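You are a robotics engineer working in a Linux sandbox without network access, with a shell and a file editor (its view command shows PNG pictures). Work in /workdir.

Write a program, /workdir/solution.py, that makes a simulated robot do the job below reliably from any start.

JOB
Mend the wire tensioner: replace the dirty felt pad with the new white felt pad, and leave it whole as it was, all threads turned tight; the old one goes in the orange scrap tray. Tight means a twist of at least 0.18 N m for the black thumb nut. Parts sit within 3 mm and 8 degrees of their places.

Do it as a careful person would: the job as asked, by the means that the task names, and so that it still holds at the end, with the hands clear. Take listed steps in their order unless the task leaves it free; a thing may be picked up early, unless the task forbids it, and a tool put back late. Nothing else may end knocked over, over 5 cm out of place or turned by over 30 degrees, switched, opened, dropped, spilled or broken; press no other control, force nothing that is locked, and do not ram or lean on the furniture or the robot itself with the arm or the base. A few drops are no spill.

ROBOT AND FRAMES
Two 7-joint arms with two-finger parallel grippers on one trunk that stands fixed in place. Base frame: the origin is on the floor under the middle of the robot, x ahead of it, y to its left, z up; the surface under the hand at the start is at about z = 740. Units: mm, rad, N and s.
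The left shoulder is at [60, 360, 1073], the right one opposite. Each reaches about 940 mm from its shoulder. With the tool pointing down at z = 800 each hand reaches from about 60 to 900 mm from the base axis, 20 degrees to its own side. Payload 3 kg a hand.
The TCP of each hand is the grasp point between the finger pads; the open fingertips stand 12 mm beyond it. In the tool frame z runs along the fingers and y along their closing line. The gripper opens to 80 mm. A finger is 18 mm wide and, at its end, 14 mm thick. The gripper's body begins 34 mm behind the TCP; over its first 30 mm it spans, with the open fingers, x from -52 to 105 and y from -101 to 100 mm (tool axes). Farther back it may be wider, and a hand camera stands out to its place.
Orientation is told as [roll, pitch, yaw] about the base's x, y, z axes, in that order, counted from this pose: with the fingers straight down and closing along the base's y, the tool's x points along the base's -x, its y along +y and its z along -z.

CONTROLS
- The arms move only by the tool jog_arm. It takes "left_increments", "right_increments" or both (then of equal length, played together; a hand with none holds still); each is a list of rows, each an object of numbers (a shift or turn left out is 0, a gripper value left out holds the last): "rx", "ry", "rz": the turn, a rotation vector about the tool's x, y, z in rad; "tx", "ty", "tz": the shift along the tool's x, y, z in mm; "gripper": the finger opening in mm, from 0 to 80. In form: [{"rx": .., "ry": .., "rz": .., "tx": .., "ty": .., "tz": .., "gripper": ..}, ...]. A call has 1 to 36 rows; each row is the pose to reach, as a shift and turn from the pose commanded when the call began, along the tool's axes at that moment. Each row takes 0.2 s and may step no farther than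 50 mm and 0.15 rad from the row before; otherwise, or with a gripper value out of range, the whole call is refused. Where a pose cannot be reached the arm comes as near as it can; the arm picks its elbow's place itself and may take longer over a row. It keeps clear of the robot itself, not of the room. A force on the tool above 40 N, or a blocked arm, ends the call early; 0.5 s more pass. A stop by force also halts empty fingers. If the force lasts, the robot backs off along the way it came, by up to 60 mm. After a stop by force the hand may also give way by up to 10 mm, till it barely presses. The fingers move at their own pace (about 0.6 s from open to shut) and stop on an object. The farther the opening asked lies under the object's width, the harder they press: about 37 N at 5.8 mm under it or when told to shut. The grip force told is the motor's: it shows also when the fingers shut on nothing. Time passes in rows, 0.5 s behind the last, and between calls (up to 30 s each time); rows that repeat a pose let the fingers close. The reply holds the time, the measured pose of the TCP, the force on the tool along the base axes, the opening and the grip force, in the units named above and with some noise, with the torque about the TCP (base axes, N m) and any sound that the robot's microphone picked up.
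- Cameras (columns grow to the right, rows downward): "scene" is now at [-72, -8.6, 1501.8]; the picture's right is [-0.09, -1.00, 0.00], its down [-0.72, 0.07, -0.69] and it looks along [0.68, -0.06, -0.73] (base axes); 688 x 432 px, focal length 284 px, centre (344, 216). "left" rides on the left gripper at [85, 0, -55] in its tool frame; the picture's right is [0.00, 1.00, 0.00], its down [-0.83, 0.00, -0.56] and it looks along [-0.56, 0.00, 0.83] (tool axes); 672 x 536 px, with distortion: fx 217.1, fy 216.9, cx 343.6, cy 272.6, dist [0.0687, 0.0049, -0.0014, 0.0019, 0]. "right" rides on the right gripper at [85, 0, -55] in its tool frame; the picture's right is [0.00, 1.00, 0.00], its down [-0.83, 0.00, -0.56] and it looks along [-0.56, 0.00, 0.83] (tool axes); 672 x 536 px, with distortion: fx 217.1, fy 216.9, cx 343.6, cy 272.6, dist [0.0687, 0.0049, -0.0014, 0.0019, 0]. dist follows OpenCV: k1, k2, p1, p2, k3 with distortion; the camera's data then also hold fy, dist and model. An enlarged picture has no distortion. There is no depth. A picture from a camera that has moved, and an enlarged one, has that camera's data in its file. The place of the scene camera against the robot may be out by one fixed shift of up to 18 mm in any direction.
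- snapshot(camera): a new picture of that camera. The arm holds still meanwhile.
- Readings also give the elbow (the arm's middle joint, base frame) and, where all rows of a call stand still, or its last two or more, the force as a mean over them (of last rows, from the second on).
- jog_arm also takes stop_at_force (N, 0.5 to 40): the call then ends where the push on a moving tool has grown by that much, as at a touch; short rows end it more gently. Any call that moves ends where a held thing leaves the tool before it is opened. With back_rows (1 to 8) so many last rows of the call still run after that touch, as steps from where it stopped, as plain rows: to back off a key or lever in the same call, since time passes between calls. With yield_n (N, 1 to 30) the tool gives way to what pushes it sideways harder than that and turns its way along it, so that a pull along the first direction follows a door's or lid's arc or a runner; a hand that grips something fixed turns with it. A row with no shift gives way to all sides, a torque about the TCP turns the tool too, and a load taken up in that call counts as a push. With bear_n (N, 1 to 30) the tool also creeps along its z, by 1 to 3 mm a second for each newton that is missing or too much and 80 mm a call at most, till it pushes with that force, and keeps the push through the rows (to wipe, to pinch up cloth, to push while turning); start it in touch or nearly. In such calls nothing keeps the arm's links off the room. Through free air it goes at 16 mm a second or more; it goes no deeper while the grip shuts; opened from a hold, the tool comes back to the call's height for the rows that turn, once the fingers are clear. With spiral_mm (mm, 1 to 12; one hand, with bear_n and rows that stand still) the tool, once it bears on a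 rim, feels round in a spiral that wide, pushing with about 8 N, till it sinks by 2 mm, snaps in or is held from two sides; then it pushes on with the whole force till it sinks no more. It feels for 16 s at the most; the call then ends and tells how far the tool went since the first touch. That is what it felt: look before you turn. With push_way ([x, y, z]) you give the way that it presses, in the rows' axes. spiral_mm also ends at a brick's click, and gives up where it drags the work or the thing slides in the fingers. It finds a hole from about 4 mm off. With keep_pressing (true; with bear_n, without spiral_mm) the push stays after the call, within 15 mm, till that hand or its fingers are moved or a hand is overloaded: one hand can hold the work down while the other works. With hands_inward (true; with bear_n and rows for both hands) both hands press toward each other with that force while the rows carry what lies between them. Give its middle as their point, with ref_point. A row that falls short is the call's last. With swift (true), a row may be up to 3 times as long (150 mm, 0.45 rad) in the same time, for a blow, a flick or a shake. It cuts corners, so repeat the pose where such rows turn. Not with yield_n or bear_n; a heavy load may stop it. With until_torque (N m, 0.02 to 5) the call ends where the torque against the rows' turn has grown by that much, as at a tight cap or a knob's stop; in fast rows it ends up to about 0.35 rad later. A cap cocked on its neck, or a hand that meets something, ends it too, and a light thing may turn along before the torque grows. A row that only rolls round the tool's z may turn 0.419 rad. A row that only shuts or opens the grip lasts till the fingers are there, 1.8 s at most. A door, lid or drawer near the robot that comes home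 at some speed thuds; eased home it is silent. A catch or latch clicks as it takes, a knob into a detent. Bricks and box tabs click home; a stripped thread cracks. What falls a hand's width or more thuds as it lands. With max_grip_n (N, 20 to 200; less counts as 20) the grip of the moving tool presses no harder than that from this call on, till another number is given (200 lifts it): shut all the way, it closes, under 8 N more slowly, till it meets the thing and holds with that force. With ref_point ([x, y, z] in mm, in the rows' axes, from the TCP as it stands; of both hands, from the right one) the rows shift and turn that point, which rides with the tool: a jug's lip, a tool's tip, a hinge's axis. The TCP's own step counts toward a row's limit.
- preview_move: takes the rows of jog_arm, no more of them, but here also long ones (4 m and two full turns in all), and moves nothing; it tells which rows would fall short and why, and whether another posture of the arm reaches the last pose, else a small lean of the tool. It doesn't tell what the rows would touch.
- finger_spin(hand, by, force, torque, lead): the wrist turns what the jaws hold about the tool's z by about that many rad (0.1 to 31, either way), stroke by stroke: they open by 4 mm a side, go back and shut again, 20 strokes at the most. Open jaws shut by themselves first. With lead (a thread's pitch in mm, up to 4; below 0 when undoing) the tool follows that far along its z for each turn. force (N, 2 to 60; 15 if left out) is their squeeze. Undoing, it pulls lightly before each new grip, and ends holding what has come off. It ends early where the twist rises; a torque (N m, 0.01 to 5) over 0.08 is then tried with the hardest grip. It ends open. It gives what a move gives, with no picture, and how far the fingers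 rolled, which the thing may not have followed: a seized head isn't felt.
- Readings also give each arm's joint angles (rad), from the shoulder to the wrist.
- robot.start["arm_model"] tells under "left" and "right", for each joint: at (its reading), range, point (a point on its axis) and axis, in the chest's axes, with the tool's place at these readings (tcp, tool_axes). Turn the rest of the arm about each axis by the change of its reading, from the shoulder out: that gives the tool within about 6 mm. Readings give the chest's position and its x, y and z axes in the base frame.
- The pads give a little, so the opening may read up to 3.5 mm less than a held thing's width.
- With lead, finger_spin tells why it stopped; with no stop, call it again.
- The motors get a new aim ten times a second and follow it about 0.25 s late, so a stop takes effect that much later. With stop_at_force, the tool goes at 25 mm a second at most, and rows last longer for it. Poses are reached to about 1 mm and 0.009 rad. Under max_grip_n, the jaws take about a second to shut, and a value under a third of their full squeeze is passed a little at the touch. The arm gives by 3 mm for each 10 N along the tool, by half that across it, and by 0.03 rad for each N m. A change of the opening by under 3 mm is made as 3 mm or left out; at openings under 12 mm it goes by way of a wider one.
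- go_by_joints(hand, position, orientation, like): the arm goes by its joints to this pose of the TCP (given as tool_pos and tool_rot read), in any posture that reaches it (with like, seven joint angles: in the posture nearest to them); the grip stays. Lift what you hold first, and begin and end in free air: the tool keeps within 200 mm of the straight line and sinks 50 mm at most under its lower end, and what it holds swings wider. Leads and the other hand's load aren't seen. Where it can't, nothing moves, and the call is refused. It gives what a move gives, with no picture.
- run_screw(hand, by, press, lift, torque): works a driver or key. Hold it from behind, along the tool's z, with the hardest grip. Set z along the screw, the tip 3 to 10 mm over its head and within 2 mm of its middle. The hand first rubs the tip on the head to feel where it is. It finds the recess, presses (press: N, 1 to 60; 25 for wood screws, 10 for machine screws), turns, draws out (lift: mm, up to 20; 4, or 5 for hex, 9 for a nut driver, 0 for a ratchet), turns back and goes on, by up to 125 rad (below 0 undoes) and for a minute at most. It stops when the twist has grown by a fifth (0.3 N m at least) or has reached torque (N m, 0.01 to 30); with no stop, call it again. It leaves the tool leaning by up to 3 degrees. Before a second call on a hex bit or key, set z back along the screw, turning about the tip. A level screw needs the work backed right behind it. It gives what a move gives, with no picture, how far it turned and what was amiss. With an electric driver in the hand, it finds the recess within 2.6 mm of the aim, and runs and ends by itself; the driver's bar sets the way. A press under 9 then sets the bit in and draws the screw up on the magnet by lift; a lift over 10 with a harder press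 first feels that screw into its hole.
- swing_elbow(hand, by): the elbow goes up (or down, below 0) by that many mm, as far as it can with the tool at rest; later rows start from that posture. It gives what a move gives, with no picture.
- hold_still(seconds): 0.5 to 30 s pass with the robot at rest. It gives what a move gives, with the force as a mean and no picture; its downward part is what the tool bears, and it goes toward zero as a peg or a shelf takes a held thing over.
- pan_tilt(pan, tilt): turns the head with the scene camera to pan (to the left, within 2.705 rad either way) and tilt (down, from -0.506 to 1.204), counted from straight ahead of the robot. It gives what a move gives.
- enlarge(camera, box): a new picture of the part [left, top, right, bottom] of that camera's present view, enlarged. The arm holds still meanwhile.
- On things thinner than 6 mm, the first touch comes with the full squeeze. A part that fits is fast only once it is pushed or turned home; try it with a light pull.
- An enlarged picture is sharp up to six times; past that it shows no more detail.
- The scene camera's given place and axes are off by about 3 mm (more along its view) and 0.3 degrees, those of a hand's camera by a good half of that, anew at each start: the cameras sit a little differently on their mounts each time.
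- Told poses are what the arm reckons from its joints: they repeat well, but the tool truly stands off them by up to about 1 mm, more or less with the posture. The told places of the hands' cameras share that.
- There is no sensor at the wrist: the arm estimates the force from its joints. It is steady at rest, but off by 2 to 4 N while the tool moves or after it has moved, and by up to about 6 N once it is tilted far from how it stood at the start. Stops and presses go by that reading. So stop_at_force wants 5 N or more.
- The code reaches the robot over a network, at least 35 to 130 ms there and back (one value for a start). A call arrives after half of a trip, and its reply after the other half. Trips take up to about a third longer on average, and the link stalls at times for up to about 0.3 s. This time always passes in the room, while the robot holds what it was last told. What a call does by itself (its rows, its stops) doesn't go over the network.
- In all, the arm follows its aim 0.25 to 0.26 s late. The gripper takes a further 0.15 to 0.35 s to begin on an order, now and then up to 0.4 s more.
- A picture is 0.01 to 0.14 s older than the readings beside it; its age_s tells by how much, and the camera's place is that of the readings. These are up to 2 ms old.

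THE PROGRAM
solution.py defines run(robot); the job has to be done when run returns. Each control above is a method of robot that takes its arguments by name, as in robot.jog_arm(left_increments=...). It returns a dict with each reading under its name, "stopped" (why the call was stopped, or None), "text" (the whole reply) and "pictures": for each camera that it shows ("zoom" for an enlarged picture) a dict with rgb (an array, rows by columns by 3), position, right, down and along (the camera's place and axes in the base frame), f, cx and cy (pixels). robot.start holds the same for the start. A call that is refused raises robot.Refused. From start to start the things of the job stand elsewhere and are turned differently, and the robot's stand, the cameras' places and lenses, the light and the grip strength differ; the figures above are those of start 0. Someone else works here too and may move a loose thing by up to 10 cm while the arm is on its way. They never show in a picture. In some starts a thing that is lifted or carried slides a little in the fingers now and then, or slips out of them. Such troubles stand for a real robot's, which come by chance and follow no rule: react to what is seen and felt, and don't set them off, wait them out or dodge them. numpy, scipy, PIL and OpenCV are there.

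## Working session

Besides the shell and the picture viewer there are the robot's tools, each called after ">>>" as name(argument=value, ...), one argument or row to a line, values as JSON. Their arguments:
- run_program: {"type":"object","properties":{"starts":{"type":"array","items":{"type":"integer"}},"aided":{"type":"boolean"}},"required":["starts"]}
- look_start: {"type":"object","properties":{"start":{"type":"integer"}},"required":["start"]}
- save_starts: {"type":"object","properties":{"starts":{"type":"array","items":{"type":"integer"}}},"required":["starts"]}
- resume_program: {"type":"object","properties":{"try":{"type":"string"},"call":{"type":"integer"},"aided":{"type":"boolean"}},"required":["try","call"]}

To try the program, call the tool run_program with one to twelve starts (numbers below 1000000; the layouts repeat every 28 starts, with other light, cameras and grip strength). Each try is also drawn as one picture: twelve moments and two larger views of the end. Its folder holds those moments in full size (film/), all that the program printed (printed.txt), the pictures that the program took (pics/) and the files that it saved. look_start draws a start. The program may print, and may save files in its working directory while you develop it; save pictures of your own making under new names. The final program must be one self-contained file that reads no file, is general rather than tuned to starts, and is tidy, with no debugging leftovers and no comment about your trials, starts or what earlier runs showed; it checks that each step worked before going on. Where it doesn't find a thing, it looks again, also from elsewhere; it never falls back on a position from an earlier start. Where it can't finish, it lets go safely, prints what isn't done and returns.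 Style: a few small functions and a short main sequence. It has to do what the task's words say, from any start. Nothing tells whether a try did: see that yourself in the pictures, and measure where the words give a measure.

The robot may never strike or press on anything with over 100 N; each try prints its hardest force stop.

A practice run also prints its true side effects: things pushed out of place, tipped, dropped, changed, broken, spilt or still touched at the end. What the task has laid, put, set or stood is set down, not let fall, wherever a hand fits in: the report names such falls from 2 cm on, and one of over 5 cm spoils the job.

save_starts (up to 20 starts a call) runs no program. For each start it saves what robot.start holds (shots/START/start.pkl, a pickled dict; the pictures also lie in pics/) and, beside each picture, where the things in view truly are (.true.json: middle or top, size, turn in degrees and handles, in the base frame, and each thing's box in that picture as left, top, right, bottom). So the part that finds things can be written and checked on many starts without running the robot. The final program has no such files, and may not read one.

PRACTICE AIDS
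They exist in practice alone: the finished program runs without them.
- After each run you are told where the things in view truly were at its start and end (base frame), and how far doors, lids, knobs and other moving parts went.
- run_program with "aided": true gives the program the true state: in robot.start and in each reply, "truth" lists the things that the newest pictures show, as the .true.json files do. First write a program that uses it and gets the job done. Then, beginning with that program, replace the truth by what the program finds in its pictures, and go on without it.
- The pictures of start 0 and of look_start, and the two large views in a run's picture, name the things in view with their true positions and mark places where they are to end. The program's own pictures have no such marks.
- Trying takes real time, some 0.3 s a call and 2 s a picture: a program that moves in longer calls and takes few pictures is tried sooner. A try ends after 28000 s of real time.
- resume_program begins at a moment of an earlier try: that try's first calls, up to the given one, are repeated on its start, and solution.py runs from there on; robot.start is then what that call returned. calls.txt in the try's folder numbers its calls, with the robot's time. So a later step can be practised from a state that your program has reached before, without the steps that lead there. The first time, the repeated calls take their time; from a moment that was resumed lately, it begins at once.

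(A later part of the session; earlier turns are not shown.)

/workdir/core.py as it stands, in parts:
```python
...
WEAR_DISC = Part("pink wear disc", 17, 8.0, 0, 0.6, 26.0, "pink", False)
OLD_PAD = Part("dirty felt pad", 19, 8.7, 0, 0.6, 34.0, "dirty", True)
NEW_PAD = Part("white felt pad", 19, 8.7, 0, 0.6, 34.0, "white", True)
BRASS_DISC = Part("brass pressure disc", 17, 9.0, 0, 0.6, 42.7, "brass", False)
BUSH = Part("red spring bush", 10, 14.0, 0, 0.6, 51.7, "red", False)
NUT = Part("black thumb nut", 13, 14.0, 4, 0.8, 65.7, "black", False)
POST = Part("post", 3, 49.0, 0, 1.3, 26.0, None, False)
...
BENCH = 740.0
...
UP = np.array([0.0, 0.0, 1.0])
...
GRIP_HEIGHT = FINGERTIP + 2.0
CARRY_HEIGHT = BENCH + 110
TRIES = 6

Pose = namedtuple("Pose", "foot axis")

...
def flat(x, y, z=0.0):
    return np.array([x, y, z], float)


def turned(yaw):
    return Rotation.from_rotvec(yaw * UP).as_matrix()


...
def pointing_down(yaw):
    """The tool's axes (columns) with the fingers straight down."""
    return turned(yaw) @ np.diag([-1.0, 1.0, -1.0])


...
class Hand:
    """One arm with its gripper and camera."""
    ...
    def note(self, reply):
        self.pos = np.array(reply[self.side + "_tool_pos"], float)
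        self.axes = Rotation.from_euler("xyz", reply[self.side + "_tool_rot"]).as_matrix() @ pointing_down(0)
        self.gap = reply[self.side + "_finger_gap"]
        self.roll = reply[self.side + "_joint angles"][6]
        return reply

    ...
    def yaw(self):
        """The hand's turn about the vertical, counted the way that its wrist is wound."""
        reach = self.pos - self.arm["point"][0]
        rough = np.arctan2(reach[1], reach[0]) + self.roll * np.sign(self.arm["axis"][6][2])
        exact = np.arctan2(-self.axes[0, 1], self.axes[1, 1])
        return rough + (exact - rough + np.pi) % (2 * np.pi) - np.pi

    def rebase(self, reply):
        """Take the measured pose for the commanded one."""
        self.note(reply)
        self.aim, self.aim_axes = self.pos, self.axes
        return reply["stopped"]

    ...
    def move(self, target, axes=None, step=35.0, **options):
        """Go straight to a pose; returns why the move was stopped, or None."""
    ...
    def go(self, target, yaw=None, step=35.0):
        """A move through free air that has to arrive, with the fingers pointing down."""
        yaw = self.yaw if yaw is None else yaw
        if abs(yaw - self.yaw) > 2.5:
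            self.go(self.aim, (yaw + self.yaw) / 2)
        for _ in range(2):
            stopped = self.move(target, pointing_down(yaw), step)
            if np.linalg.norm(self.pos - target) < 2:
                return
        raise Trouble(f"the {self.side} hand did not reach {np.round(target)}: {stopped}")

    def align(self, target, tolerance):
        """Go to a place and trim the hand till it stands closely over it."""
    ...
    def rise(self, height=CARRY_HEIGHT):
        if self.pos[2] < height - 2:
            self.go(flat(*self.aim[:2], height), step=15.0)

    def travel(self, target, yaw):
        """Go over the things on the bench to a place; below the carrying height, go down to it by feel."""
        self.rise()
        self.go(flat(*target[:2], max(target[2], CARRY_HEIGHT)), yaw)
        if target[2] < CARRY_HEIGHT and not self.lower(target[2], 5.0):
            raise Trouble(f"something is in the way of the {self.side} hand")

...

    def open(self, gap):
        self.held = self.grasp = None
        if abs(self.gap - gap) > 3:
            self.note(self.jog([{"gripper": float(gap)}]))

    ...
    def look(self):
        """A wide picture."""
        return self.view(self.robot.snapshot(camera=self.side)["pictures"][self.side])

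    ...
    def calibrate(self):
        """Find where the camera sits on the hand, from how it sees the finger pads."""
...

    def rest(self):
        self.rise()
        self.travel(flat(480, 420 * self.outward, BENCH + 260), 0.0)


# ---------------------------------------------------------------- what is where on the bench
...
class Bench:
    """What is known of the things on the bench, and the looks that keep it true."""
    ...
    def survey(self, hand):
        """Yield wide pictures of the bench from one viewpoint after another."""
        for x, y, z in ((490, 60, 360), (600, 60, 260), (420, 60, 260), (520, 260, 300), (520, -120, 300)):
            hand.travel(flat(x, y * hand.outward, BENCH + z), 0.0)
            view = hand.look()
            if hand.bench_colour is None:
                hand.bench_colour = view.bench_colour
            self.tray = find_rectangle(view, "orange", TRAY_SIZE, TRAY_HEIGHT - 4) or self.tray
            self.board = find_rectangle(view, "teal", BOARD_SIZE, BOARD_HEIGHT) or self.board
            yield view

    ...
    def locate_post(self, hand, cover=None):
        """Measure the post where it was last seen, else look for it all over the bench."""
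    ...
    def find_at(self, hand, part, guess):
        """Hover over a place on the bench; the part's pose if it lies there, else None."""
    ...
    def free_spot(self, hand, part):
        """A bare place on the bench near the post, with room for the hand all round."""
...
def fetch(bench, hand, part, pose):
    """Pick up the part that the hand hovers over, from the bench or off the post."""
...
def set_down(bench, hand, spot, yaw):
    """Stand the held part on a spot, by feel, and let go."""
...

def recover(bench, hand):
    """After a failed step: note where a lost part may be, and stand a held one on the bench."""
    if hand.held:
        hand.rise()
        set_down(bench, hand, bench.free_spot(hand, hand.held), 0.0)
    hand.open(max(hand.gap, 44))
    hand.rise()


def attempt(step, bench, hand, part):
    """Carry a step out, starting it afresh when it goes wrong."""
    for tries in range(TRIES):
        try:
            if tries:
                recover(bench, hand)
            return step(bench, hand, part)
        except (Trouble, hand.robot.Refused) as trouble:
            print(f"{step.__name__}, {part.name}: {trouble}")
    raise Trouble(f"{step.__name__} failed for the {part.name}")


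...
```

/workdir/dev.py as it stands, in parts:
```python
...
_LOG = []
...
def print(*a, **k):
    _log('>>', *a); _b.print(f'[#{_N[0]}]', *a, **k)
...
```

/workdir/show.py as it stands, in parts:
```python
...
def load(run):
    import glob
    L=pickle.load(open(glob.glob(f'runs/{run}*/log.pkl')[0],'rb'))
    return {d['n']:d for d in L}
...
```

```bash
cd /workdir && ls runs | tail -20 && ls shots | head -40 && grep -n "" runs/017_start17/log.txt | grep -v "part \|post n" | tail -30 | cut -c1-220; tail -5 runs/017_start17/calls.txt | cut -c1-200; ls runs/018*; head -5 runs/018*/calls.txt | cut -c1-200
```

```text
015_start4
015_start5
015_start6
015_start7
015_start8
015_start9
016_start13
016_start14
016_start15
016_start16
016_start17
016_start18
016_start19
016_start20
016_start21
016_start22
016_start29
016_start34
017_start17
018_start17
0
1
10
11
12
13
14
15
16
17
18
19
2
20
21
22
23
24
25
26
27
3
4
5
6
7
8
9
84:  #71 288.9 jog_ go<rise<recover l [481.7, 216.1, 850.0] y-0.002 gap 43.9 g0.1 E[161, 270, 1369]   
85:  #72 291.5 jog_ go<travel<survey<free_spot l [490.2, 59.9, 1099.6] y-0.002 gap 43.9 g0.1 E[118, 349, 1394]   
86:  #73 291.5 snap look<survey<free_spot<take_off l [490.2, 59.9, 1099.6] y-0.002 gap 43.9 g0.1 E[118, 349, 1394]   
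87:  #74 294.1 jog_ go<travel<view_post<locate_post l [530.9, 26.2, 849.5] y-0.524 gap 43.9 g0.0 E[180, 177, 1315]   
88:  #75 294.1 enla zoom<view_post<locate_post<find_on_post l [530.9, 26.2, 849.5] y-0.524 gap 43.9 g0.0 E[180, 177, 1315]   
91:  #76 296.0 jog_ go<travel<views<sightings l [530.7, 25.4, 939.7] y0.003 gap 43.9 g0.1 E[150, 211, 1350]   
92:  #77 296.0 snap look<views<sightings<find l [530.7, 25.4, 939.7] y0.003 gap 43.9 g0.1 E[150, 211, 1350]   
93:  #78 296.0 enla zoom<sightings<find<take_off l [530.7, 25.4, 939.7] y0.003 gap 43.9 g0.1 E[150, 211, 1350]   
95:  #79 298.4 jog_ go<travel<find_at<find l [483.5, 214.5, 850.6] y0.002 gap 43.9 g0.0 E[159, 264, 1369]   
96:  #80 301.4 jog_ lower<travel<find_at<find l [483.5, 213.9, 798.5] y0.0 gap 43.9 g0.0 E[189, 223, 1339] {'stop_at_force': 7.0}  
97:  #81 301.4 enla zoom<find_at<find<take_off l [483.5, 213.9, 798.5] y0.0 gap 43.9 g0.0 E[189, 223, 1339]   
99:  #82 302.4 jog_ open<take_hold<fetch<take_off l [483.6, 213.9, 798.5] y0.0 gap 49.9 g0.1 E[191, 223, 1339]   
100:  #83 303.3 jog_ go<align<take_hold<fetch l [482.5, 215.0, 798.6] y0.0 gap 49.9 g0.0 E[191, 224, 1340]   
101:  #84 306.1 jog_ lower<take_hold<fetch<take_off l [482.3, 214.8, 753.2] y0.0 gap 49.9 g0.1 E[223, 207, 1312] {'stop_at_force': 7.0}  
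102:  #85 306.1 enla zoom<take_hold<fetch<take_off l [482.3, 214.8, 753.2] y0.0 gap 49.9 g0.1 E[223, 207, 1312]   
104:  #86 307.6 jog_ grip<take_hold<fetch<take_off l [482.1, 214.8, 753.1] y0.0 gap 32.9 g31.8 E[223, 207, 1312] {'max_grip_n': 35}  
105:  #87 309.7 jog_ go<rise<fetch<take_off l [482.1, 215.6, 849.3] y0.0 gap 32.9 g31.2 E[160, 264, 1369]   
106:  #88 312.3 jog_ go<travel<set_down<take_off l [453.6, -74.7, 849.6] y0.002 gap 32.6 g30.3 E[136, 148, 1308]   
107:  #89 316.4 jog_ lower<travel<set_down<take_off l [453.9, -73.9, 765.8] y0.002 gap 32.6 g30.2 E[155, 112, 1263] {'stop_at_force': 7.0}  
108:  #90 320.3 jog_ lower<set_down<take_off l [453.3, -74.3, 756.0] y0.0 gap 32.6 g30.0 E[159, 109, 1256] {'stop_at_force': 5.0} STOP  17 (left hand): the force on the tool changed by as much as was asked 
109:  #91 321.7 jog_ lower<set_down<take_off l [454.0, -74.3, 755.9] y0.0 gap 32.6 g29.5 E[159, 109, 1256] {'stop_at_force': 5.0} STOP  4 (left hand): the force on the tool changed by as much as was asked; 
110:  #92 322.9 jog_ open<set_down<take_off l [453.9, -74.3, 755.9] y0.0 gap 43.6 g0.1 E[159, 109, 1256]   
111:  #93 324.0 jog_ go<rise<set_down<take_off l [454.1, -74.2, 781.0] y0.0 gap 43.6 g0.0 E[152, 119, 1272]   
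112:  #94 325.8 jog_ go<rise<travel<find_at l [453.7, -74.0, 850.3] y0.0 gap 43.6 g0.0 E[137, 150, 1310]   
113:  #95 326.7 jog_ go<travel<find_at<take_off l [453.8, -73.9, 850.2] y0.0 gap 43.6 g0.0 E[137, 149, 1311]   
114:  #96 329.7 jog_ lower<travel<find_at<take_off l [454.4, -74.4, 798.5] y0.002 gap 43.6 g0.1 E[148, 125, 1282] {'stop_at_force': 7.0}  
115:  #97 329.7 enla zoom<find_at<take_off l [454.4, -74.4, 798.5] y0.002 gap 43.6 g0.1 E[148, 125, 1282]   
117:  #98 331.3 jog_ go<rise<rest l [453.9, -74.2, 850.2] y0.0 gap 43.6 g0.1 E[137, 149, 1310]   
118:  #99 334.6 jog_ go<travel<rest l [474.3, 328.0, 970.0] y-0.005 gap 43.6 g0.0 E[74, 477, 1376]  STOP  14 (left hand): the arm was blocked;  ['the left forearm leant on something, up to 20 N', 'stops so far: 1']
119:  #100 335.4 jog_ go<travel<rest l [474.0, 329.9, 970.2] y-0.007 gap 43.6 g0.0 E[74, 477, 1376]  STOP  2 (left hand): the arm was blocked (forearm on something outside);  ['the left forearm leant on something, up to 
96 329.7 s jog_arm
97 329.7 s enlarge
98 331.3 s jog_arm
99 334.6 s jog_arm
100 335.4 s jog_arm
calls.txt
film
film.png
printed.txt
solution.py
1 2.2 s jog_arm
2 4.0 s jog_arm
3 4.0 s snapshot
4 5.3 s jog_arm
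5 5.3 s enlarge
```

```bash
cd /workdir && grep -n "fing" runs/017_start17/log.txt | cut -c1-260; sed -n 1,30p runs/017_start17/log.txt | grep "#" | cut -c1-170
python3 - <<'E'
import pickle
s=pickle.load(open('shots/17/start.pkl','rb'))
print(s.keys()); 
import pprint; pprint.pprint(s['arm_model']['left'],width=200)
E
```

```text
23:  #19 84.6 fing spin<unscrew<fetch<take_off l [530.8, 25.2, 822.4] y1.758 gap 39.1 g0.0 E[196, 174, 1303] {'by': -20.0, 'lead': -1.0, 'force': 30}  ['fingers rolled: -14.835', 'strokes: 6']
24:  #20 160.4 fing spin<unscrew<fetch<take_off l [530.8, 24.9, 825.8] y1.759 gap 38.9 g0.1 E[196, 176, 1307] {'by': -20.0, 'lead': -1.0, 'force': 30}  ['fingers rolled: -15.708', 'strokes: 6']
25:  #21 206.0 fing spin<unscrew<fetch<take_off l [531.1, 25.9, 832.7] y1.758 gap 24.8 g27.1 E[182, 165, 1306] {'by': -20.0, 'lead': -1.0, 'force': 30} STOP it has come off its thread and is still held ['fingers rolled: -9.425', 'strokes: 4']
  #1 2.2 jog_ go<travel<rest r [480.5, -419.9, 1000.0] y0.0 gap 79.9 g0.0 E[53, -369, 1399]   
  #2 4.0 jog_ go<travel<survey<get_ready l [489.7, 59.9, 1100.0] y0.0 gap 79.9 g0.0 E[99, 321, 1395]   
  #3 4.0 snap look<survey<get_ready l [489.7, 59.9, 1100.0] y0.0 gap 79.9 g0.0 E[99, 321, 1395]   
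  #4 5.3 jog_ open<calibrate<get_ready l [489.8, 60.2, 1100.0] y0.0 gap 59.9 g0.1 E[99, 321, 1395]   
  #5 5.3 enla zoom<calibrate<get_ready l [489.8, 60.2, 1100.0] y0.0 gap 59.9 g0.1 E[99, 321, 1395]   
  #6 6.5 jog_ go<travel<survey<locate_post l [489.8, 60.2, 1099.9] y0.0 gap 59.9 g0.0 E[99, 321, 1395]   
  #7 6.5 snap look<survey<locate_post<get_ready l [489.8, 60.2, 1099.9] y0.0 gap 59.9 g0.0 E[99, 321, 1395]   
  #8 9.0 jog_ go<travel<view_post<locate_post l [531.9, 23.3, 849.7] y-0.526 gap 59.9 g0.0 E[248, 271, 1323]   
  #9 9.0 enla zoom<view_post<locate_post<get_ready l [531.9, 23.3, 849.7] y-0.526 gap 59.9 g0.0 E[248, 271, 1323]   
  #10 11.6 jog_ go<travel<survey<free_spot l [490.3, 59.9, 1100.5] y-0.002 gap 59.9 g0.0 E[97, 321, 1394]   
  #11 11.6 snap look<survey<free_spot<take_off l [490.3, 59.9, 1100.5] y-0.002 gap 59.9 g0.0 E[97, 321, 1394]   
  #12 14.2 jog_ go<travel<view_post<locate_post l [530.9, 25.9, 849.1] y-0.52 gap 59.9 g0.1 E[249, 272, 1325]   
  #13 14.2 enla zoom<view_post<locate_post<find_on_post l [530.9, 25.9, 849.1] y-0.52 gap 59.9 g0.1 E[249, 272, 1325]   
  #14 15.6 jog_ open<take_hold<fetch<take_off l [531.0, 26.0, 849.3] y-0.52 gap 41.9 g0.1 E[249, 272, 1325]   
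  #15 16.5 jog_ go<align<take_hold<fetch l [530.0, 25.5, 849.1] y-0.52 gap 41.9 g0.1 E[247, 272, 1325]   
  #16 18.6 jog_ lower<take_hold<fetch<take_off l [530.4, 25.6, 818.5] y-0.52 gap 41.9 g0.1 E[263, 264, 1310] {'stop_at_force': 7.0}  
  #17 18.6 enla zoom<take_hold<fetch<take_off l [530.4, 25.6, 818.5] y-0.52 gap 41.9 g0.1 E[263, 264, 1310]   
  #18 20.3 jog_ grip<take_hold<fetch<take_off l [530.1, 25.4, 818.4] y-0.52 gap 25.0 g30.5 E[263, 264, 1310] {'max_grip_n': 35}  
  #19 84.6 fing spin<unscrew<fetch<take_off l [530.8, 25.2, 822.4] y1.758 gap 39.1 g0.0 E[196, 174, 1303] {'by': -20.0, 'lead': -1.0, 'force': 30}  ['fingers rolled: -14.
  #20 160.4 fing spin<unscrew<fetch<take_off l [530.8, 24.9, 825.8] y1.759 gap 38.9 g0.1 E[196, 176, 1307] {'by': -20.0, 'lead': -1.0, 'force': 30}  ['fingers rolled: -15
  #21 206.0 fing spin<unscrew<fetch<take_off l [531.1, 25.9, 832.7] y1.758 gap 24.8 g27.1 E[182, 165, 1306] {'by': -20.0, 'lead': -1.0, 'force': 30} STOP it has come off 
  #22 207.2 jog_ go<fetch<take_off l [530.9, 25.8, 836.3] y1.758 gap 24.8 g27.0 E[175, 160, 1304]   
  #23 208.1 jog_ go<rise<fetch<take_off l [530.4, 25.7, 850.1] y1.758 gap 24.8 g26.6 E[164, 157, 1307]   
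  #24 211.6 jog_ go<travel<set_down<take_off l [431.8, 105.8, 849.7] y0.005 gap 24.8 g31.6 E[149, 261, 1371]   
  #25 215.8 jog_ lower<travel<set_down<take_off l [432.2, 105.7, 766.3] y0.007 gap 24.8 g31.8 E[191, 201, 1325] {'stop_at_force': 7.0}  
  #26 218.6 jog_ lower<set_down<take_off l [432.0, 105.3, 758.9] y0.005 gap 24.8 g31.3 E[196, 197, 1321] {'stop_at_force': 5.0} STOP  11 (left hand): the force on the too
dict_keys(['stopped', 'text', 'time_s', 'left_tool_pos', 'left_tool_rot', 'left_ft_force', 'left_moment', 'left_finger_gap', 'left_grip_force', 'left_joint angles', 'left_elbow', 'right_tool_pos', 'right_tool_rot', 'right_ft_force', 'right_moment', 'right_finger_gap', 'right_grip_force', 'right_joint angles', 'right_elbow', 'chest position', 'chest axes', 'pictures', 'arm_model'])
{'at': [0.185, -0.2885, 0.13893, 2.44922, 0.04765, 0.97896, 0.29217],
 'axis': [[0.0, 0.0, -1.0], [0.1839, 0.9829, 0.0], [0.2796, -0.0523, -0.9587], [0.3127, 0.949, 0.0394], [-0.7947, 0.2387, 0.5581], [0.2875, 0.9578, -0.0001], [0.0002, 0.0001, 1.0]],
 'point': [[60.0, 360.0, 0.0], [60.0, 360.0, 0.0], [-28.4, 376.5, 302.9], [46.5, 350.9, 326.2], [394.6, 242.3, 180.3], [394.6, 242.3, 180.3], [478.9, 217.0, 73.2]],
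 'range': [[-2.86234, 2.86234], [-1.72788, 1.72788], [-2.86234, 2.86234], [0.10472, 3.03687], [-2.86234, 2.86234], [-0.57596, 3.12414], [-3.64774, 2.07694]],
 'slides': [False, False, False, False, False, False, False],
 'tcp': [478.9, 216.9, -26.8],
 'tool_axes': [[-1.0, -0.0005, 0.0002], [-0.0004, 1.0, -0.0001], [-0.0002, -0.0001, -1.0]]}
```

```bash
cd /workdir && cat > exp10.py <<'E'

def run(robot):
    import pickle
    s0=pickle.load(open('/workdir/shots/17/start.pkl','rb'))
    r=robot.hold_still(seconds=0.5)
    robot.start=dict(s0,**{k:v for k,v in r.items() if k!='pictures'})
    h=Hand(robot,'left')
    def pr(t,r): print(t,r['time_s'],r['left_tool_pos'],r['left_tool_rot'],r['left_joint angles'],r['left_elbow'],r['stopped'],r['left_finger_gap'],[l for l in r['text'].split('\n') if 'elbow' in l and not l.startswith(('left_','right_'))])
    pr('start',robot.start)
    h.go(flat(454,-74,850),0.0); pr('go',robot.hold_still(seconds=0.5))
    r=robot.swing_elbow(hand='left',by=150); pr('swing',r); h.rebase(r)
    r=robot.swing_elbow(hand='left',by=150); pr('swing',r); h.rebase(r)
    h.go(flat(432,105,850),0.0); pr('go',robot.hold_still(seconds=0.5))
    r=robot.swing_elbow(hand='left',by=150); pr('swing',r); h.rebase(r)
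    h.go(flat(490,60,1100),0.0); pr('go',robot.hold_still(seconds=0.5))
    h.go(flat(400,320,1050),0.0); pr('go',robot.hold_still(seconds=0.5))
    h.go(flat(490,60,1100),0.0); pr('go',robot.hold_still(seconds=0.5))
    r=robot.go_by_joints(hand='left',position=[490,60,1100],orientation=[0,0,0],like=[0.6,0,0,2.2,0,0.9,0.6]); pr('joints',r); h.rebase(r)
    h.go(flat(400,320,1050),0.0); pr('go',robot.hold_still(seconds=0.5))
E
cat core.py exp10.py > solution.py
```

```text
(no output)
```

>>> resume_program(
  try="017_start17",
  call=97,
  aided=true,
)

```text
start 17: the program ran to its end; ended at 354 s after 17 calls; force stops 0; side effects: none; picture: runs/019_start17/film.png
truly, at the start (base frame, mm): tensioner plate middle [545.0, -12.0, 777.0], turned -69.0 degrees; pink wear disc middle [531.0, 25.0, 770.0], turned -69.0 degrees; white felt pad middle [610.0, 183.0, 750.0], turned -90.0 degrees; brass pressure disc middle [531.0, 25.0, 787.0], turned -69.0 degrees; red spring bush middle [531.0, 25.0, 799.0], turned -69.0 degrees; large wire pulley middle [570.0, -33.0, 774.0], turned -69.0 degrees; small wire pulley middle [554.0, -87.0, 774.0], turned -69.0 degrees; black thumb nut middle [531.0, 25.0, 813.0], turned -69.0 degrees; blue axle cap middle [570.0, -33.0, 788.0], turned -69.0 degrees; blue axle cap middle [554.0, -87.0, 788.0], turned -69.0 degrees; dirty felt pad middle [531.0, 25.0, 778.0], turned -69.0 degrees; orange scrap tray top [586.0, -335.0, 744.0], turned -104.0 degrees; orange scrap tray middle [586.0, -335.0, 751.0], turned -104.0 degrees; spares board middle [610.0, 183.0, 743.0], turned -90.0 degrees; tensioner leaflet middle [860.0, -53.0, 873.0], turned -91.0 degrees; blue work t-shirt middle [868.0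, -441.0, 786.0], its own corners (two of the hem, then the upper outer ends) [[967.0, -484.0, 742.0], [935.0, -466.0, 741.0], [965.0, -402.0, 770.0], [965.0, -416.0, 744.0]], the middle of its top edge [810.0, -419.0, 818.0], 12% lying open
truly, at the end (base frame, mm): tensioner plate middle [545.0, -12.0, 777.0], turned -69.0 degrees; pink wear disc middle [530.0, 25.0, 770.0], turned -69.0 degrees; white felt pad middle [610.0, 183.0, 750.0], turned -90.0 degrees; brass pressure disc middle [453.0, -74.0, 744.0], turned -39.0 degrees; red spring bush middle [451.0, -77.0, 756.0], turned -39.0 degrees; large wire pulley middle [570.0, -33.0, 774.0], turned -69.0 degrees; small wire pulley middle [554.0, -87.0, 774.0], turned -69.0 degrees; black thumb nut middle [432.0, 106.0, 747.0], turned -33.0 degrees; blue axle cap middle [570.0, -33.0, 788.0], turned -69.0 degrees; blue axle cap middle [554.0, -87.0, 788.0], turned -69.0 degrees; dirty felt pad middle [530.0, 25.0, 778.0], turned -69.0 degrees; orange scrap tray top [586.0, -335.0, 744.0], turned -104.0 degrees; orange scrap tray middle [586.0, -335.0, 751.0], turned -104.0 degrees; spares board middle [610.0, 183.0, 743.0], turned -90.0 degrees; blue work t-shirt middle [868.0, -441.0, 786.0], its own corners (two of the hem, then the upper outer ends) [[967.0, -484.0, 742.0], [935.0, -466.0, 741.0], [965.0, -402.0, 770.0], [965.0, -416.0, 744.0]], the middle of its top edge [810.0, -419.0, 818.0], 12% lying open
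start 330.9 [454.0, -74.6, 800.1] [0.002, 0.002, -0.002] [1.37, 0.639, -0.522, 2.04, 0.553, 0.604, 0.466] [148.9, 127.0, 1284.0] None 43.7 []
go 333.1 [454.0, -73.8, 849.3] [-0.002, 0.0, 0.0] [1.417, 0.531, -0.586, 2.068, 0.468, 0.672, 0.52] [138.9, 150.0, 1311.0] None 43.7 []
swing 334.1 [454.0, -74.0, 850.3] [-0.002, 0.0, 0.0] [1.283, 0.49, -0.45, 2.077, 0.347, 0.646, 0.599] [154.9, 164.9, 1317.0] None 43.7 []
swing 335.2 [453.9, -74.0, 850.1] [0.0, 0.0, 0.0] [1.026, 0.449, -0.192, 2.086, 0.143, 0.618, 0.737] [181.9, 187.9, 1322.8] None 43.7 []
go 338.2 [431.7, 105.1, 850.0] [-0.002, 0.0, 0.0] [0.881, 0.159, -0.264, 2.564, 0.103, 0.426, 0.527] [157.9, 275.0, 1371.9] None 43.7 []
swing 339.1 [431.7, 105.1, 850.0] [-0.002, 0.0, 0.0] [0.881, 0.159, -0.264, 2.564, 0.103, 0.426, 0.527] [157.9, 275.0, 1371.9] None 43.7 []
go 342.5 [489.8, 59.8, 1099.8] [-0.002, 0.0, 0.0] [0.855, -0.094, -0.239, 2.1, -0.023, 1.131, 0.627] [108.1, 334.9, 1395.1] None 43.7 []
go 345.9 [399.5, 319.7, 1050.2] [-0.002, 0.0, 0.0] [0.607, -0.703, -0.466, 2.712, -0.33, 1.1, 0.394] [-39.9, 475.0, 1362.0] None 43.7 []
go 349.2 [490.3, 59.8, 1099.4] [0.001, 0.0, 0.002] [0.885, -0.091, -0.267, 2.098, -0.028, 1.134, 0.632] [109.0, 334.9, 1395.0] None 43.7 []
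joints 350.5 [490.1, 59.9, 1100.2] [0.001, 0.002, 0.002] [0.695, -0.089, -0.082, 2.096, -0.009, 1.136, 0.618] [106.1, 331.1, 1395.0] None 43.7 []
go 353.9 [400.5, 320.0, 1049.6] [0.0, -0.002, -0.002] [0.36, -0.644, -0.232, 2.721, -0.161, 1.058, 0.25] [-51.0, 421.9, 1374.0] None 43.7 []
```

```bash
cd /workdir && sed -n 30,118p runs/017_start17/log.txt | cut -c1-200
```

```text
  #26 218.6 jog_ lower<set_down<take_off l [432.0, 105.3, 758.9] y0.005 gap 24.8 g31.3 E[196, 197, 1321] {'stop_at_force': 5.0} STOP  11 (left hand): the force on the tool changed by as much as was as
  #27 219.8 jog_ lower<set_down<take_off l [432.1, 105.3, 758.8] y0.005 gap 24.8 g31.3 E[196, 197, 1321] {'stop_at_force': 5.0} STOP  2 (left hand): the force on the tool changed by as much as was ask
  #28 220.7 jog_ open<set_down<take_off l [432.1, 105.2, 758.8] y0.005 gap 35.8 g0.1 E[196, 197, 1321]   
  #29 221.9 jog_ go<rise<set_down<take_off l [432.3, 106.1, 783.4] y0.005 gap 35.8 g0.1 E[182, 211, 1337]   
  #30 223.6 jog_ go<rise<travel<find_at l [432.9, 105.9, 849.8] y0.005 gap 35.8 g0.1 E[149, 260, 1371]   
  #31 224.6 jog_ go<travel<find_at<take_off l [431.9, 105.3, 849.8] y-0.002 gap 35.8 g0.0 E[149, 260, 1371]   
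  #32 227.5 jog_ lower<travel<find_at<take_off l [431.8, 105.5, 799.5] y-0.004 gap 35.8 g0.0 E[173, 222, 1347] {'stop_at_force': 7.0}  
  #33 227.5 enla zoom<find_at<take_off l [431.8, 105.5, 799.5] y-0.004 gap 35.8 g0.0 E[173, 222, 1347]   
     part black thumb nut ok [430.82 105.34 740.76] d[-1.34  0.06  0.76] tilt 0.0 share 1.00 col 1.00 TRUE [431.0, 105.0, 747.0] tilt 0 z[740.0, 754.0]
  #34 229.1 jog_ go<rise<travel<survey l [432.2, 105.7, 850.3] y-0.002 gap 35.8 g0.2 E[149, 263, 1372]   
  #35 231.5 jog_ go<travel<survey<free_spot l [490.9, 59.4, 1099.6] y-0.002 gap 35.8 g0.0 E[112, 339, 1395]   
  #36 231.5 snap look<survey<free_spot<take_off l [490.9, 59.4, 1099.6] y-0.002 gap 35.8 g0.0 E[112, 339, 1395]   
  #37 234.1 jog_ go<travel<view_post<locate_post l [531.5, 25.4, 849.5] y-0.52 gap 35.8 g0.1 E[193, 194, 1320]   
  #38 234.1 enla zoom<view_post<locate_post<find_on_post l [531.5, 25.4, 849.5] y-0.52 gap 35.8 g0.1 E[193, 194, 1320]   
     post n3 ok [531.06  25.15 739.71] d[-0.01  0.45 -0.02] share 1.00 stack [ 0.04 -0.08  0.  ] 0.96 TRUE [531.0, 25.0, 770.0] tilt 0 z[766.0, 774.0]
     part red spring bush ok [531.09  25.08 791.42] d[ 0.03 -0.07  0.02] tilt 0.0 share 1.00 col 0.85 TRUE [531.0, 25.0, 799.0] tilt 0 z[792.0, 806.0]
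  #39 235.2 jog_ go<align<take_hold<fetch l [531.6, 25.3, 849.5] y-0.518 gap 35.8 g0.0 E[193, 194, 1320]   
  #40 237.8 jog_ lower<take_hold<fetch<take_off l [531.6, 24.9, 805.5] y-0.52 gap 35.8 g0.1 E[210, 178, 1299] {'stop_at_force': 7.0}  
  #41 237.8 enla zoom<take_hold<fetch<take_off l [531.6, 24.9, 805.5] y-0.52 gap 35.8 g0.1 E[210, 178, 1299]   
     part red spring bush ok [531.17  25.25 791.47] d[0.09 0.17 0.05] tilt 0.0 share 0.98 col 0.85 TRUE [531.0, 25.0, 799.0] tilt 0 z[792.0, 806.0]
  #42 239.2 jog_ grip<take_hold<fetch<take_off l [531.6, 24.9, 805.6] y-0.52 gap 19.3 g31.1 E[210, 178, 1299] {'max_grip_n': 35}  
  #43 241.5 jog_ go<fetch<take_off l [531.1, 25.3, 836.4] y-0.519 gap 19.3 g31.8 E[198, 191, 1315]   
  #44 242.5 jog_ go<rise<fetch<take_off l [531.0, 25.3, 849.9] y-0.52 gap 19.3 g31.3 E[193, 197, 1322]   
  #45 244.0 jog_ go<travel<set_down<take_off l [423.7, 16.2, 850.3] y-0.005 gap 19.1 g30.4 E[139, 213, 1352]   
  #46 248.3 jog_ lower<travel<set_down<take_off l [424.1, 16.1, 766.3] y-0.006 gap 19.1 g30.7 E[169, 159, 1307] {'stop_at_force': 7.0}  
  #47 252.2 jog_ lower<set_down<take_off l [424.2, 16.0, 754.7] y-0.006 gap 19.1 g31.0 E[173, 155, 1300] {'stop_at_force': 5.0} STOP  17 (left hand): the force on the tool changed by as much as was as
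  #48 253.5 jog_ lower<set_down<take_off l [424.3, 15.8, 754.7] y-0.006 gap 19.1 g30.5 E[173, 155, 1300] {'stop_at_force': 5.0} STOP  4 (left hand): the force on the tool changed by as much as was ask
  #49 254.6 jog_ open<set_down<take_off l [424.4, 15.8, 754.6] y-0.005 gap 30.1 g0.1 E[174, 153, 1300]   
  #50 255.8 jog_ go<rise<set_down<take_off l [424.4, 15.9, 779.7] y-0.005 gap 30.1 g0.0 E[163, 167, 1314]   
  #51 257.5 jog_ go<rise<travel<find_at l [424.4, 16.0, 850.0] y-0.004 gap 30.1 g0.1 E[141, 213, 1353]   
  #52 258.4 jog_ go<travel<find_at<take_off l [424.3, 15.9, 849.9] y0.002 gap 30.1 g0.0 E[139, 212, 1353]   
  #53 261.4 jog_ lower<travel<find_at<take_off l [424.0, 15.9, 798.4] y0.002 gap 30.1 g0.1 E[158, 180, 1327] {'stop_at_force': 7.0}  
  #54 261.4 enla zoom<find_at<take_off l [424.0, 15.9, 798.4] y0.002 gap 30.1 g0.1 E[158, 180, 1327]   
     part red spring bush ok [423.73  15.53 739.49] d[-0.14 -0.31 -0.51] tilt 0.0 share 1.00 col 1.00 TRUE [423.0, 16.0, 747.0] tilt 0 z[740.0, 754.0]
  #55 263.0 jog_ go<rise<travel<survey l [423.8, 15.9, 850.3] y0.002 gap 30.1 g0.0 E[139, 211, 1353]   
  #56 265.4 jog_ go<travel<survey<free_spot l [489.6, 60.5, 1100.1] y0.002 gap 30.1 g0.1 E[116, 347, 1393]   
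  #57 265.4 snap look<survey<free_spot<take_off l [489.6, 60.5, 1100.1] y0.002 gap 30.1 g0.1 E[116, 347, 1393]   
  #58 267.9 jog_ go<travel<view_post<locate_post l [531.0, 25.9, 850.2] y-0.522 gap 30.1 g0.1 E[186, 185, 1319]   
  #59 267.9 enla zoom<view_post<locate_post<find_on_post l [531.0, 25.9, 850.2] y-0.522 gap 30.1 g0.1 E[186, 185, 1319]   
     post n2 ok [530.93  25.31 739.72] d[-0.13  0.16 -0.01] share 0.93 stack [-0.   -0.04  0.  ] 0.97 TRUE [531.0, 25.0, 770.0] tilt 0 z[766.0, 774.0]
     part brass pressure disc ok [531.06  25.16 782.41] d[ 0.12 -0.15 -0.01] tilt 0.0 share 0.94 col 0.89 TRUE [531.0, 25.0, 787.0] tilt 0 z[783.0, 792.0]
  #60 269.3 jog_ open<take_hold<fetch<take_off l [530.9, 25.9, 850.3] y-0.52 gap 50.0 g0.0 E[186, 185, 1319]   
  #61 270.2 jog_ go<align<take_hold<fetch l [531.8, 24.9, 850.0] y-0.52 gap 50.0 g0.0 E[186, 185, 1319]   
  #62 273.2 jog_ lower<take_hold<fetch<take_off l [531.9, 25.3, 796.9] y-0.52 gap 50.0 g0.0 E[202, 162, 1290] {'stop_at_force': 7.0}  
  #63 273.2 enla zoom<take_hold<fetch<take_off l [531.9, 25.3, 796.9] y-0.52 gap 50.0 g0.0 E[202, 162, 1290]   
     part brass pressure disc ok [531.07  25.17 782.45] d[0.02 0.01 0.04] tilt 0.0 share 0.97 col 0.90 TRUE [531.0, 25.0, 787.0] tilt 0 z[783.0, 792.0]
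  #64 274.2 jog_ go<align<take_hold<fetch l [530.9, 24.4, 796.7] y-0.52 gap 50.0 g0.1 E[202, 161, 1290]   
  #65 275.7 jog_ grip<take_hold<fetch<take_off l [530.9, 25.1, 797.0] y-0.52 gap 33.1 g32.1 E[201, 161, 1290] {'max_grip_n': 35}  
  #66 278.7 jog_ go<fetch<take_off l [530.9, 24.6, 837.1] y-0.52 gap 33.1 g31.3 E[189, 177, 1311]   
  #67 279.6 jog_ go<rise<fetch<take_off l [531.0, 24.9, 849.8] y-0.52 gap 33.1 g32.1 E[184, 183, 1318]   
  #68 281.6 jog_ go<travel<set_down<take_off l [481.5, 216.4, 849.8] y0.0 gap 33.1 g31.3 E[162, 270, 1369]   
  #69 285.9 jog_ lower<travel<set_down<take_off l [482.2, 216.2, 765.8] y0.0 gap 19.3 g0.2 E[215, 215, 1320] {'stop_at_force': 7.0} STOP  18 (left hand): the held thing left the tool;  
>> take_off, brass pressure disc: the brass pressure disc is not in the left hand
  #70 287.0 jog_ open<recover l [482.2, 216.2, 765.8] y-0.002 gap 43.9 g0.1 E[215, 215, 1320]   
  #71 288.9 jog_ go<rise<recover l [481.7, 216.1, 850.0] y-0.002 gap 43.9 g0.1 E[161, 270, 1369]   
  #72 291.5 jog_ go<travel<survey<free_spot l [490.2, 59.9, 1099.6] y-0.002 gap 43.9 g0.1 E[118, 349, 1394]   
  #73 291.5 snap look<survey<free_spot<take_off l [490.2, 59.9, 1099.6] y-0.002 gap 43.9 g0.1 E[118, 349, 1394]   
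  #74 294.1 jog_ go<travel<view_post<locate_post l [530.9, 26.2, 849.5] y-0.524 gap 43.9 g0.0 E[180, 177, 1315]   
  #75 294.1 enla zoom<view_post<locate_post<find_on_post l [530.9, 26.2, 849.5] y-0.524 gap 43.9 g0.0 E[180, 177, 1315]   
     post n2 ok [531.21  25.37 739.72] d[ 0.27  0.07 -0.  ] share 0.90 stack [-0.17 -0.41  0.  ] 0.71 TRUE [530.0, 25.0, 770.0] tilt 0 z[766.0, 774.0]
     part brass pressure disc NO [531.46  25.93 782.42] d[ 0.25  0.55 -0.  ] tilt 0.0 share 0.09 col 0.14 TRUE [482.0, 215.0, 744.0] tilt 0 z[740.0, 749.0]
  #76 296.0 jog_ go<travel<views<sightings l [530.7, 25.4, 939.7] y0.003 gap 43.9 g0.1 E[150, 211, 1350]   
  #77 296.0 snap look<views<sightings<find l [530.7, 25.4, 939.7] y0.003 gap 43.9 g0.1 E[150, 211, 1350]   
  #78 296.0 enla zoom<sightings<find<take_off l [530.7, 25.4, 939.7] y0.003 gap 43.9 g0.1 E[150, 211, 1350]   
     part brass pressure disc ok [483.16 214.14 739.21] d[ 1.16  2.14 -4.79] tilt 0.0 share 0.94 col 1.00 TRUE [482.0, 215.0, 744.0] tilt 0 z[740.0, 749.0]
  #79 298.4 jog_ go<travel<find_at<find l [483.5, 214.5, 850.6] y0.002 gap 43.9 g0.0 E[159, 264, 1369]   
  #80 301.4 jog_ lower<travel<find_at<find l [483.5, 213.9, 798.5] y0.0 gap 43.9 g0.0 E[189, 223, 1339] {'stop_at_force': 7.0}  
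  #81 301.4 enla zoom<find_at<find<take_off l [483.5, 213.9, 798.5] y0.0 gap 43.9 g0.0 E[189, 223, 1339]   
     part brass pressure disc ok [482.33 214.93 739.17] d[-0.84  0.79 -0.04] tilt 0.0 share 1.00 col 1.00 TRUE [482.0, 215.0, 744.0] tilt 0 z[740.0, 749.0]
  #82 302.4 jog_ open<take_hold<fetch<take_off l [483.6, 213.9, 798.5] y0.0 gap 49.9 g0.1 E[191, 223, 1339]   
  #83 303.3 jog_ go<align<take_hold<fetch l [482.5, 215.0, 798.6] y0.0 gap 49.9 g0.0 E[191, 224, 1340]   
  #84 306.1 jog_ lower<take_hold<fetch<take_off l [482.3, 214.8, 753.2] y0.0 gap 49.9 g0.1 E[223, 207, 1312] {'stop_at_force': 7.0}  
  #85 306.1 enla zoom<take_hold<fetch<take_off l [482.3, 214.8, 753.2] y0.0 gap 49.9 g0.1 E[223, 207, 1312]   
     part brass pressure disc ok [482.2  214.92 739.27] d[-0.13 -0.01  0.1 ] tilt 0.0 share 1.00 col 1.00 TRUE [482.0, 215.0, 744.0] tilt 0 z[740.0, 749.0]
  #86 307.6 jog_ grip<take_hold<fetch<take_off l [482.1, 214.8, 753.1] y0.0 gap 32.9 g31.8 E[223, 207, 1312] {'max_grip_n': 35}  
  #87 309.7 jog_ go<rise<fetch<take_off l [482.1, 215.6, 849.3] y0.0 gap 32.9 g31.2 E[160, 264, 1369]   
  #88 312.3 jog_ go<travel<set_down<take_off l [453.6, -74.7, 849.6] y0.002 gap 32.6 g30.3 E[136, 148, 1308]   
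  #89 316.4 jog_ lower<travel<set_down<take_off l [453.9, -73.9, 765.8] y0.002 gap 32.6 g30.2 E[155, 112, 1263] {'stop_at_force': 7.0}  
  #90 320.3 jog_ lower<set_down<take_off l [453.3, -74.3, 756.0] y0.0 gap 32.6 g30.0 E[159, 109, 1256] {'stop_at_force': 5.0} STOP  17 (left hand): the force on the tool changed by as much as was aske
  #91 321.7 jog_ lower<set_down<take_off l [454.0, -74.3, 755.9] y0.0 gap 32.6 g29.5 E[159, 109, 1256] {'stop_at_force': 5.0} STOP  4 (left hand): the force on the tool changed by as much as was asked
  #92 322.9 jog_ open<set_down<take_off l [453.9, -74.3, 755.9] y0.0 gap 43.6 g0.1 E[159, 109, 1256]   
  #93 324.0 jog_ go<rise<set_down<take_off l [454.1, -74.2, 781.0] y0.0 gap 43.6 g0.0 E[152, 119, 1272]   
  #94 325.8 jog_ go<rise<travel<find_at l [453.7, -74.0, 850.3] y0.0 gap 43.6 g0.0 E[137, 150, 1310]   
  #95 326.7 jog_ go<travel<find_at<take_off l [453.8, -73.9, 850.2] y0.0 gap 43.6 g0.0 E[137, 149, 1311]   
  #96 329.7 jog_ lower<travel<find_at<take_off l [454.4, -74.4, 798.5] y0.002 gap 43.6 g0.1 E[148, 125, 1282] {'stop_at_force': 7.0}  
  #97 329.7 enla zoom<find_at<take_off l [454.4, -74.4, 798.5] y0.002 gap 43.6 g0.1 E[148, 125, 1282]   
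     part brass pressure disc ok [454.09 -74.47 739.33] d[-0.   -0.38 -0.67] tilt 0.0 share 1.00 col 1.00 TRUE [453.0, -75.0, 744.0] tilt 0 z[740.0, 749.0]
  #98 331.3 jog_ go<rise<rest l [453.9, -74.2, 850.2] y0.0 gap 43.6 g0.1 E[137, 149, 1310]   
  #99 334.6 jog_ go<travel<rest l [474.3, 328.0, 970.0] y-0.005 gap 43.6 g0.0 E[74, 477, 1376]  STOP  14 (left hand): the arm was blocked;  ['the left forearm leant on something, up to 20 N', 'stops s
```

```bash
cd /workdir && cp core.py core_v1.py && grep -h -o "\[.*\]$" runs/01[4-7]_*/log.txt | grep -v "^\[[0-9-]" | sed 's/[-0-9.]\+/N/g' | grep -o "\['.*" | sort | uniq -c | sort -rn | head -20; cat cols.py; cat show.py; grep -n "rest" runs/016_start13/log.txt | cut -c1-120
```

```text
import sys
from show import *
import glob, collections
acc=collections.defaultdict(list)
for pat in sys.argv[1:]:
  for f in sorted(glob.glob(f'runs/{pat}*/log.pkl')):
    for d in pickle.load(open(f,'rb')):
        for fit in d.get('fits',[]):
            if fit[0]=='post' or fit[3]<0.8: continue
            v,h=view_of(d); part=PARTS[fit[0]]; pose=Pose(fit[1],fit[2])
            across = np.linalg.svd(pose.axis[None])[2][1:]
            angle = np.linspace(0, 2 * np.pi, 24, endpoint=False)
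            ring = np.c_[np.cos(angle), np.sin(angle)] @ across
            face = pose.foot + pose.axis * part.height + ring * part.radius * np.array([0.6, 0.7])[:, None, None]
            c=np.log((sample(v.rgb,v.project(face))+4)/(v.bench_colour+4)).reshape(-1,3)
            c=np.median(np.c_[c[:,0]-c[:,1],c[:,2]-c[:,1],c[:,1]],0)
            acc[(fit[0],d['who'][1])].append(c)
for k in sorted(acc):
    a=np.array(acc[k]); print(k,len(a),np.round(a.min(0),2),np.round(a.max(0),2))
import sys, pickle, cv2, numpy as np, importlib
import core
from core import *
PARTS={p.name:p for p in (WEAR_DISC,OLD_PAD,NEW_PAD,BRASS_DISC,BUSH,NUT,POST)}
class FakeHand(Hand):
    def __init__(s,d):
        s.pos=np.array(d['pos'],float); s.axes=Rotation.from_euler('xyz',d['rot']).as_matrix()@pointing_down(0)
        s.gap=d['gap']; s.mount=d['mount']; s.bench_colour=d['bench']; s.held=None
def load(run):
    import glob
    L=pickle.load(open(glob.glob(f'runs/{run}*/log.pkl')[0],'rb'))
    return {d['n']:d for d in L}
def view_of(d):
    pic=dict(d['pic'],rgb=cv2.imdecode(d['pic']['rgb'],1))
    h=FakeHand(d); return h.view(pic),h
def draw(d,fits=True,extra=()):
    v,h=view_of(d); im=np.ascontiguousarray(v.rgb.astype(np.uint8))
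    items=list(extra)
    for f in d.get('fits',[]) if fits else []:
        if f[0]=='post':
            for n in f[2]+['post']: items.append((PARTS[n],seat_of(PARTS[n],f[1]),(0,255,255),np.eye(3)))
        else: items.append((PARTS[f[0]],Pose(f[1],f[2]),(0,255,0) if f[4] else (255,0,0),f[5] if len(f)>5 else np.eye(3)))
    for part,pose,c,S in items:
        for p in v.project(outline(part,pose,v,(),S)[0]): cv2.circle(im,tuple(np.round(p).astype(int)),1,c,-1)
    cv2.putText(im,f"{d['n']} {d['who'][1]}",(4,16),0,0.6,(255,0,255),2)
    return im
def sheet(ims,cols=3,w=520,out='pics/m.png'):
    ims=[cv2.resize(i,(w,int(w*0.8)),interpolation=cv2.INTER_AREA) for i in ims]
    cols=min(cols,len(ims))
    ims+= [np.zeros_like(ims[0])]*(-len(ims)%cols)
    cv2.imwrite(out,np.vstack([np.hstack(ims[i:i+cols]) for i in range(0,len(ims),cols)])[...,::-1])
if __name__=='__main__':
    ims=[];fits=True
    for a in sys.argv[1:]:
        if a=='-n': fits=False
        elif '_' in a: L=load(a)
        else: ims.append(draw(L[int(a)],fits))
    sheet(ims,3 if len(ims)!=4 else 2, 520 if len(ims)>4 or len(ims)==3 else 672)
1:  #1 1.8 jog_ go<travel<rest r [479.8, -420.1, 999.7] y0.0 gap 79.9 g0.1   
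92:  #79 303.0 jog_ go<rise<rest l [575.6, 57.3, 850.3] y-0.002 gap 43.9 g0.1   
93:  #80 306.1 jog_ go<travel<rest l [480.1, 420.1, 999.7] y0.004 gap 43.9 g0.1   
126:  #108 348.3 jog_ go<rise<rest r [687.3, -304.1, 849.9] y0.0 gap 47.7 g0.2   
127:  #109 350.9 jog_ go<travel<rest r [479.3, -420.9, 999.6] y-0.002 gap 47.7 g0.1   
253:  #208 647.5 jog_ go<rise<rest l [685.1, -91.1, 850.2] y-0.547 gap 38.7 g0.0   
254:  #209 651.6 jog_ go<travel<rest l [479.4, 420.0, 998.8] y0.0 gap 38.7 g0.0   
```

```bash
cd /workdir && python3 - <<'E'
s=open('core.py').read()
def rep(a,b,n=1):
    global s
    assert s.count(a)==n,(a,s.count(a))
    s=s.replace(a,b)
rep('''CARRY_HEIGHT = BENCH + 110
''','''CARRY_HEIGHT = BENCH + 110
# Where each hand waits, clear of the work; a left hand nearer to its shoulder would swing the elbow to the wall.
REST = {"left": (560, 380, BENCH + 260), "right": (480, -420, BENCH + 260)}
''')
rep('''        self.roll = reply[self.side + "_joint angles"][6]
''','''        self.joints = np.array(reply[self.side + "_joint angles"])
''')
rep('''+ self.roll * np.sign''','''+ self.joints[6] * np.sign''')
rep('''        for _ in range(2):
            stopped = self.move(target, pointing_down(yaw), step)
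            if np.linalg.norm(self.pos - target) < 2:
                return
        raise Trouble''','''        for _ in range(2):
            stopped = self.move(target, pointing_down(yaw), step)
            if np.linalg.norm(self.pos - target) < 2:
                return
            if stopped:
                break
        raise Trouble''')
rep('''    def open(self, gap):''','''    def untwist(self):
        """Take the twist out of the upper arm, which long turning of the wrist leaves there; needs free air."""
        twist = self.joints[2]
        if abs(twist) > 0.2 and not self.held:
            like = self.joints + [twist, 0, -twist, 0, -self.joints[4], 0, 0]
            self.rebase(self.robot.go_by_joints(hand=self.side, position=self.pos.tolist(), orientation=[0, 0, 0],
                                                like=like.tolist()))

    def open(self, gap):''')
rep('''    def rest(self):
        self.rise()
        self.travel(flat(480, 420 * self.outward, BENCH + 260), 0.0)

''','')
rep('''            view = hand.look()
            if hand.bench_colour is None:''','''            hand.untwist()
            view = hand.look()
            if hand.bench_colour is None:''')
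i=s.index('def recover(bench, hand):')
s=s[:i]+'''def locate(bench, hand, _):
    """Calibrate the hand's camera and find the post with it."""
    next(bench.survey(hand))
    hand.calibrate()
    bench.locate_post(hand)


def clear(bench, hand, _):
    """Take the hand away from the work."""
    hand.travel(flat(*REST[hand.side]), 0.0)


def let_go(bench, hand):
    """After a failed step, stand a held part on the bench and lift the hand clear."""
    if hand.held:
        hand.rise()
        origin = bench.places[hand.held].foot
        set_down(bench, hand, origin if origin[2] < BENCH + 8 else bench.free_spot(hand, hand.held), 0.0)
    hand.open(max(hand.gap, 44))
    hand.rise()


def attempt(step, bench, hand, part):
    """Carry a step out, starting it afresh when it goes wrong; returns whether it worked."""
    for tries in range(TRIES):
        try:
            if tries:
                let_go(bench, hand)
            step(bench, hand, part)
            return True
        except (Trouble, hand.robot.Refused) as trouble:
            print(f"While trying to {describe(step, part)}: {trouble}")
    return False


def describe(step, part):
    return f"{step.__name__.replace('_', ' ')} the {part.name}"


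def run(robot):
    bench, left, right = Bench(), Hand(robot, "left"), Hand(robot, "right")
    steps = [(clear, right, POST), (locate, left, POST),
             (take_off, left, NUT), (take_off, left, BUSH), (take_off, left, BRASS_DISC), (clear, left, POST),
             (locate, right, POST), (scrap, right, OLD_PAD), (clear, right, POST),
             (put_on, left, NEW_PAD), (put_on, left, BRASS_DISC), (put_on, left, BUSH), (screw_on, left, NUT),
             (clear, left, POST)]
    for number, (step, hand, part) in enumerate(steps):
        if not attempt(step, bench, hand, part):
            attempt(give_up, bench, hand, part)
            print("Not done: " + "; ".join(describe(step, part) for step, _, part in steps[number:] if part is not POST))
            return
    print("The tensioner is mended.")
'''
rep('''def attempt(step, bench, hand, part):''','''def give_up(bench, hand, part):
    let_go(bench, hand)
    clear(bench, hand, part)


def attempt(step, bench, hand, part):''')
open('core.py','w').write(s)
E
cat > exp11.py <<'E'

def _core_run(robot):
    import pickle, os
    s0=pickle.load(open('/workdir/shots/13/start.pkl','rb'))
    r=robot.hold_still(seconds=0.5)
    robot.start=dict(s0,**{k:v for k,v in r.items() if k!='pictures'})
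    bench, h = Bench(), Hand(robot,'left')
    bench.stack=[WEAR_DISC,OLD_PAD]
    locate(bench,h,POST)
    rng=np.random.default_rng()
    def truth():
        h.travel(flat(*bench.post[:2]-[30,0],1000),0.0); h.look()
        return {t['name']:t for t in _LOG[-1]['truth'] if 'centre' in t}
    T=truth()
    parts=[NUT,BUSH,BRASS_DISC,NEW_PAD]
    for it in range(14):
        ok=[p for p in parts if p.name in T and T[p.name]['tilt']<3 and T[p.name]['foot_top_z'][0]<748 and np.hypot(*(np.array(T[p.name]['centre'][:2])-bench.post[:2]))>40]
        if not ok: break
        p=ok[rng.integers(len(ok))]
        t=T[p.name]
        try:
            pose=bench.find_at(h,p,Pose(flat(*t['centre'][:2],t['foot_top_z'][0]),UP))
            fetch(bench,h,p,pose)
            d=rng.choice([1.5,3,5,10,20,30,45]); a=rng.uniform(0,2*np.pi)
            h.travel(flat(*bench.post[:2]+d*np.array([np.cos(a),np.sin(a)]),CARRY_HEIGHT),0.0)
            h.open(2*p.radius+10); robot.hold_still(seconds=1.5); bench.places.pop(p,None)
        except Trouble as e:
            print(p.name,e); parts.remove(p); let_go(bench,h); continue
        T=truth(); t=T.get(p.name)
        if t:
            rel=(np.array(t['centre'])-bench.post)@turned(bench.heading)
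            print(p.name,'d',d,'->',np.round(rel),'tilt',t['tilt'])
        else: print(p.name,'d',d,'not seen')
E
cat core.py dev.py exp11.py > solution.py; python3 -c "import solution"; grep -n "TRUE" runs/016_start13/log.txt | sed -n 14,16p | cut -c1-200
```

```text
100:     post n2 ok [685.37 -90.35 740.74] d[0.38 0.87 0.74] share 0.94 stack [0.01 0.04 0.  ] 0.96 TRUE [685.0, -91.0, 770.0] tilt 0 z[766.0, 774.0]
103:     post n1 ok [685.49 -90.31 740.74] d[ 0.12  0.04 -0.  ] share 0.91 stack [0.   0.01 0.  ] 0.92 TRUE [685.0, -91.0, 770.0] tilt 0 z[766.0, 774.0]
104:     part dirty felt pad ok [685.7  -90.25 774.75] d[0.21 0.06 0.01] tilt 0.0 share 1.00 col 0.92 TRUE [685.0, -91.0, 778.0] tilt 0 z[774.0, 783.0]
```

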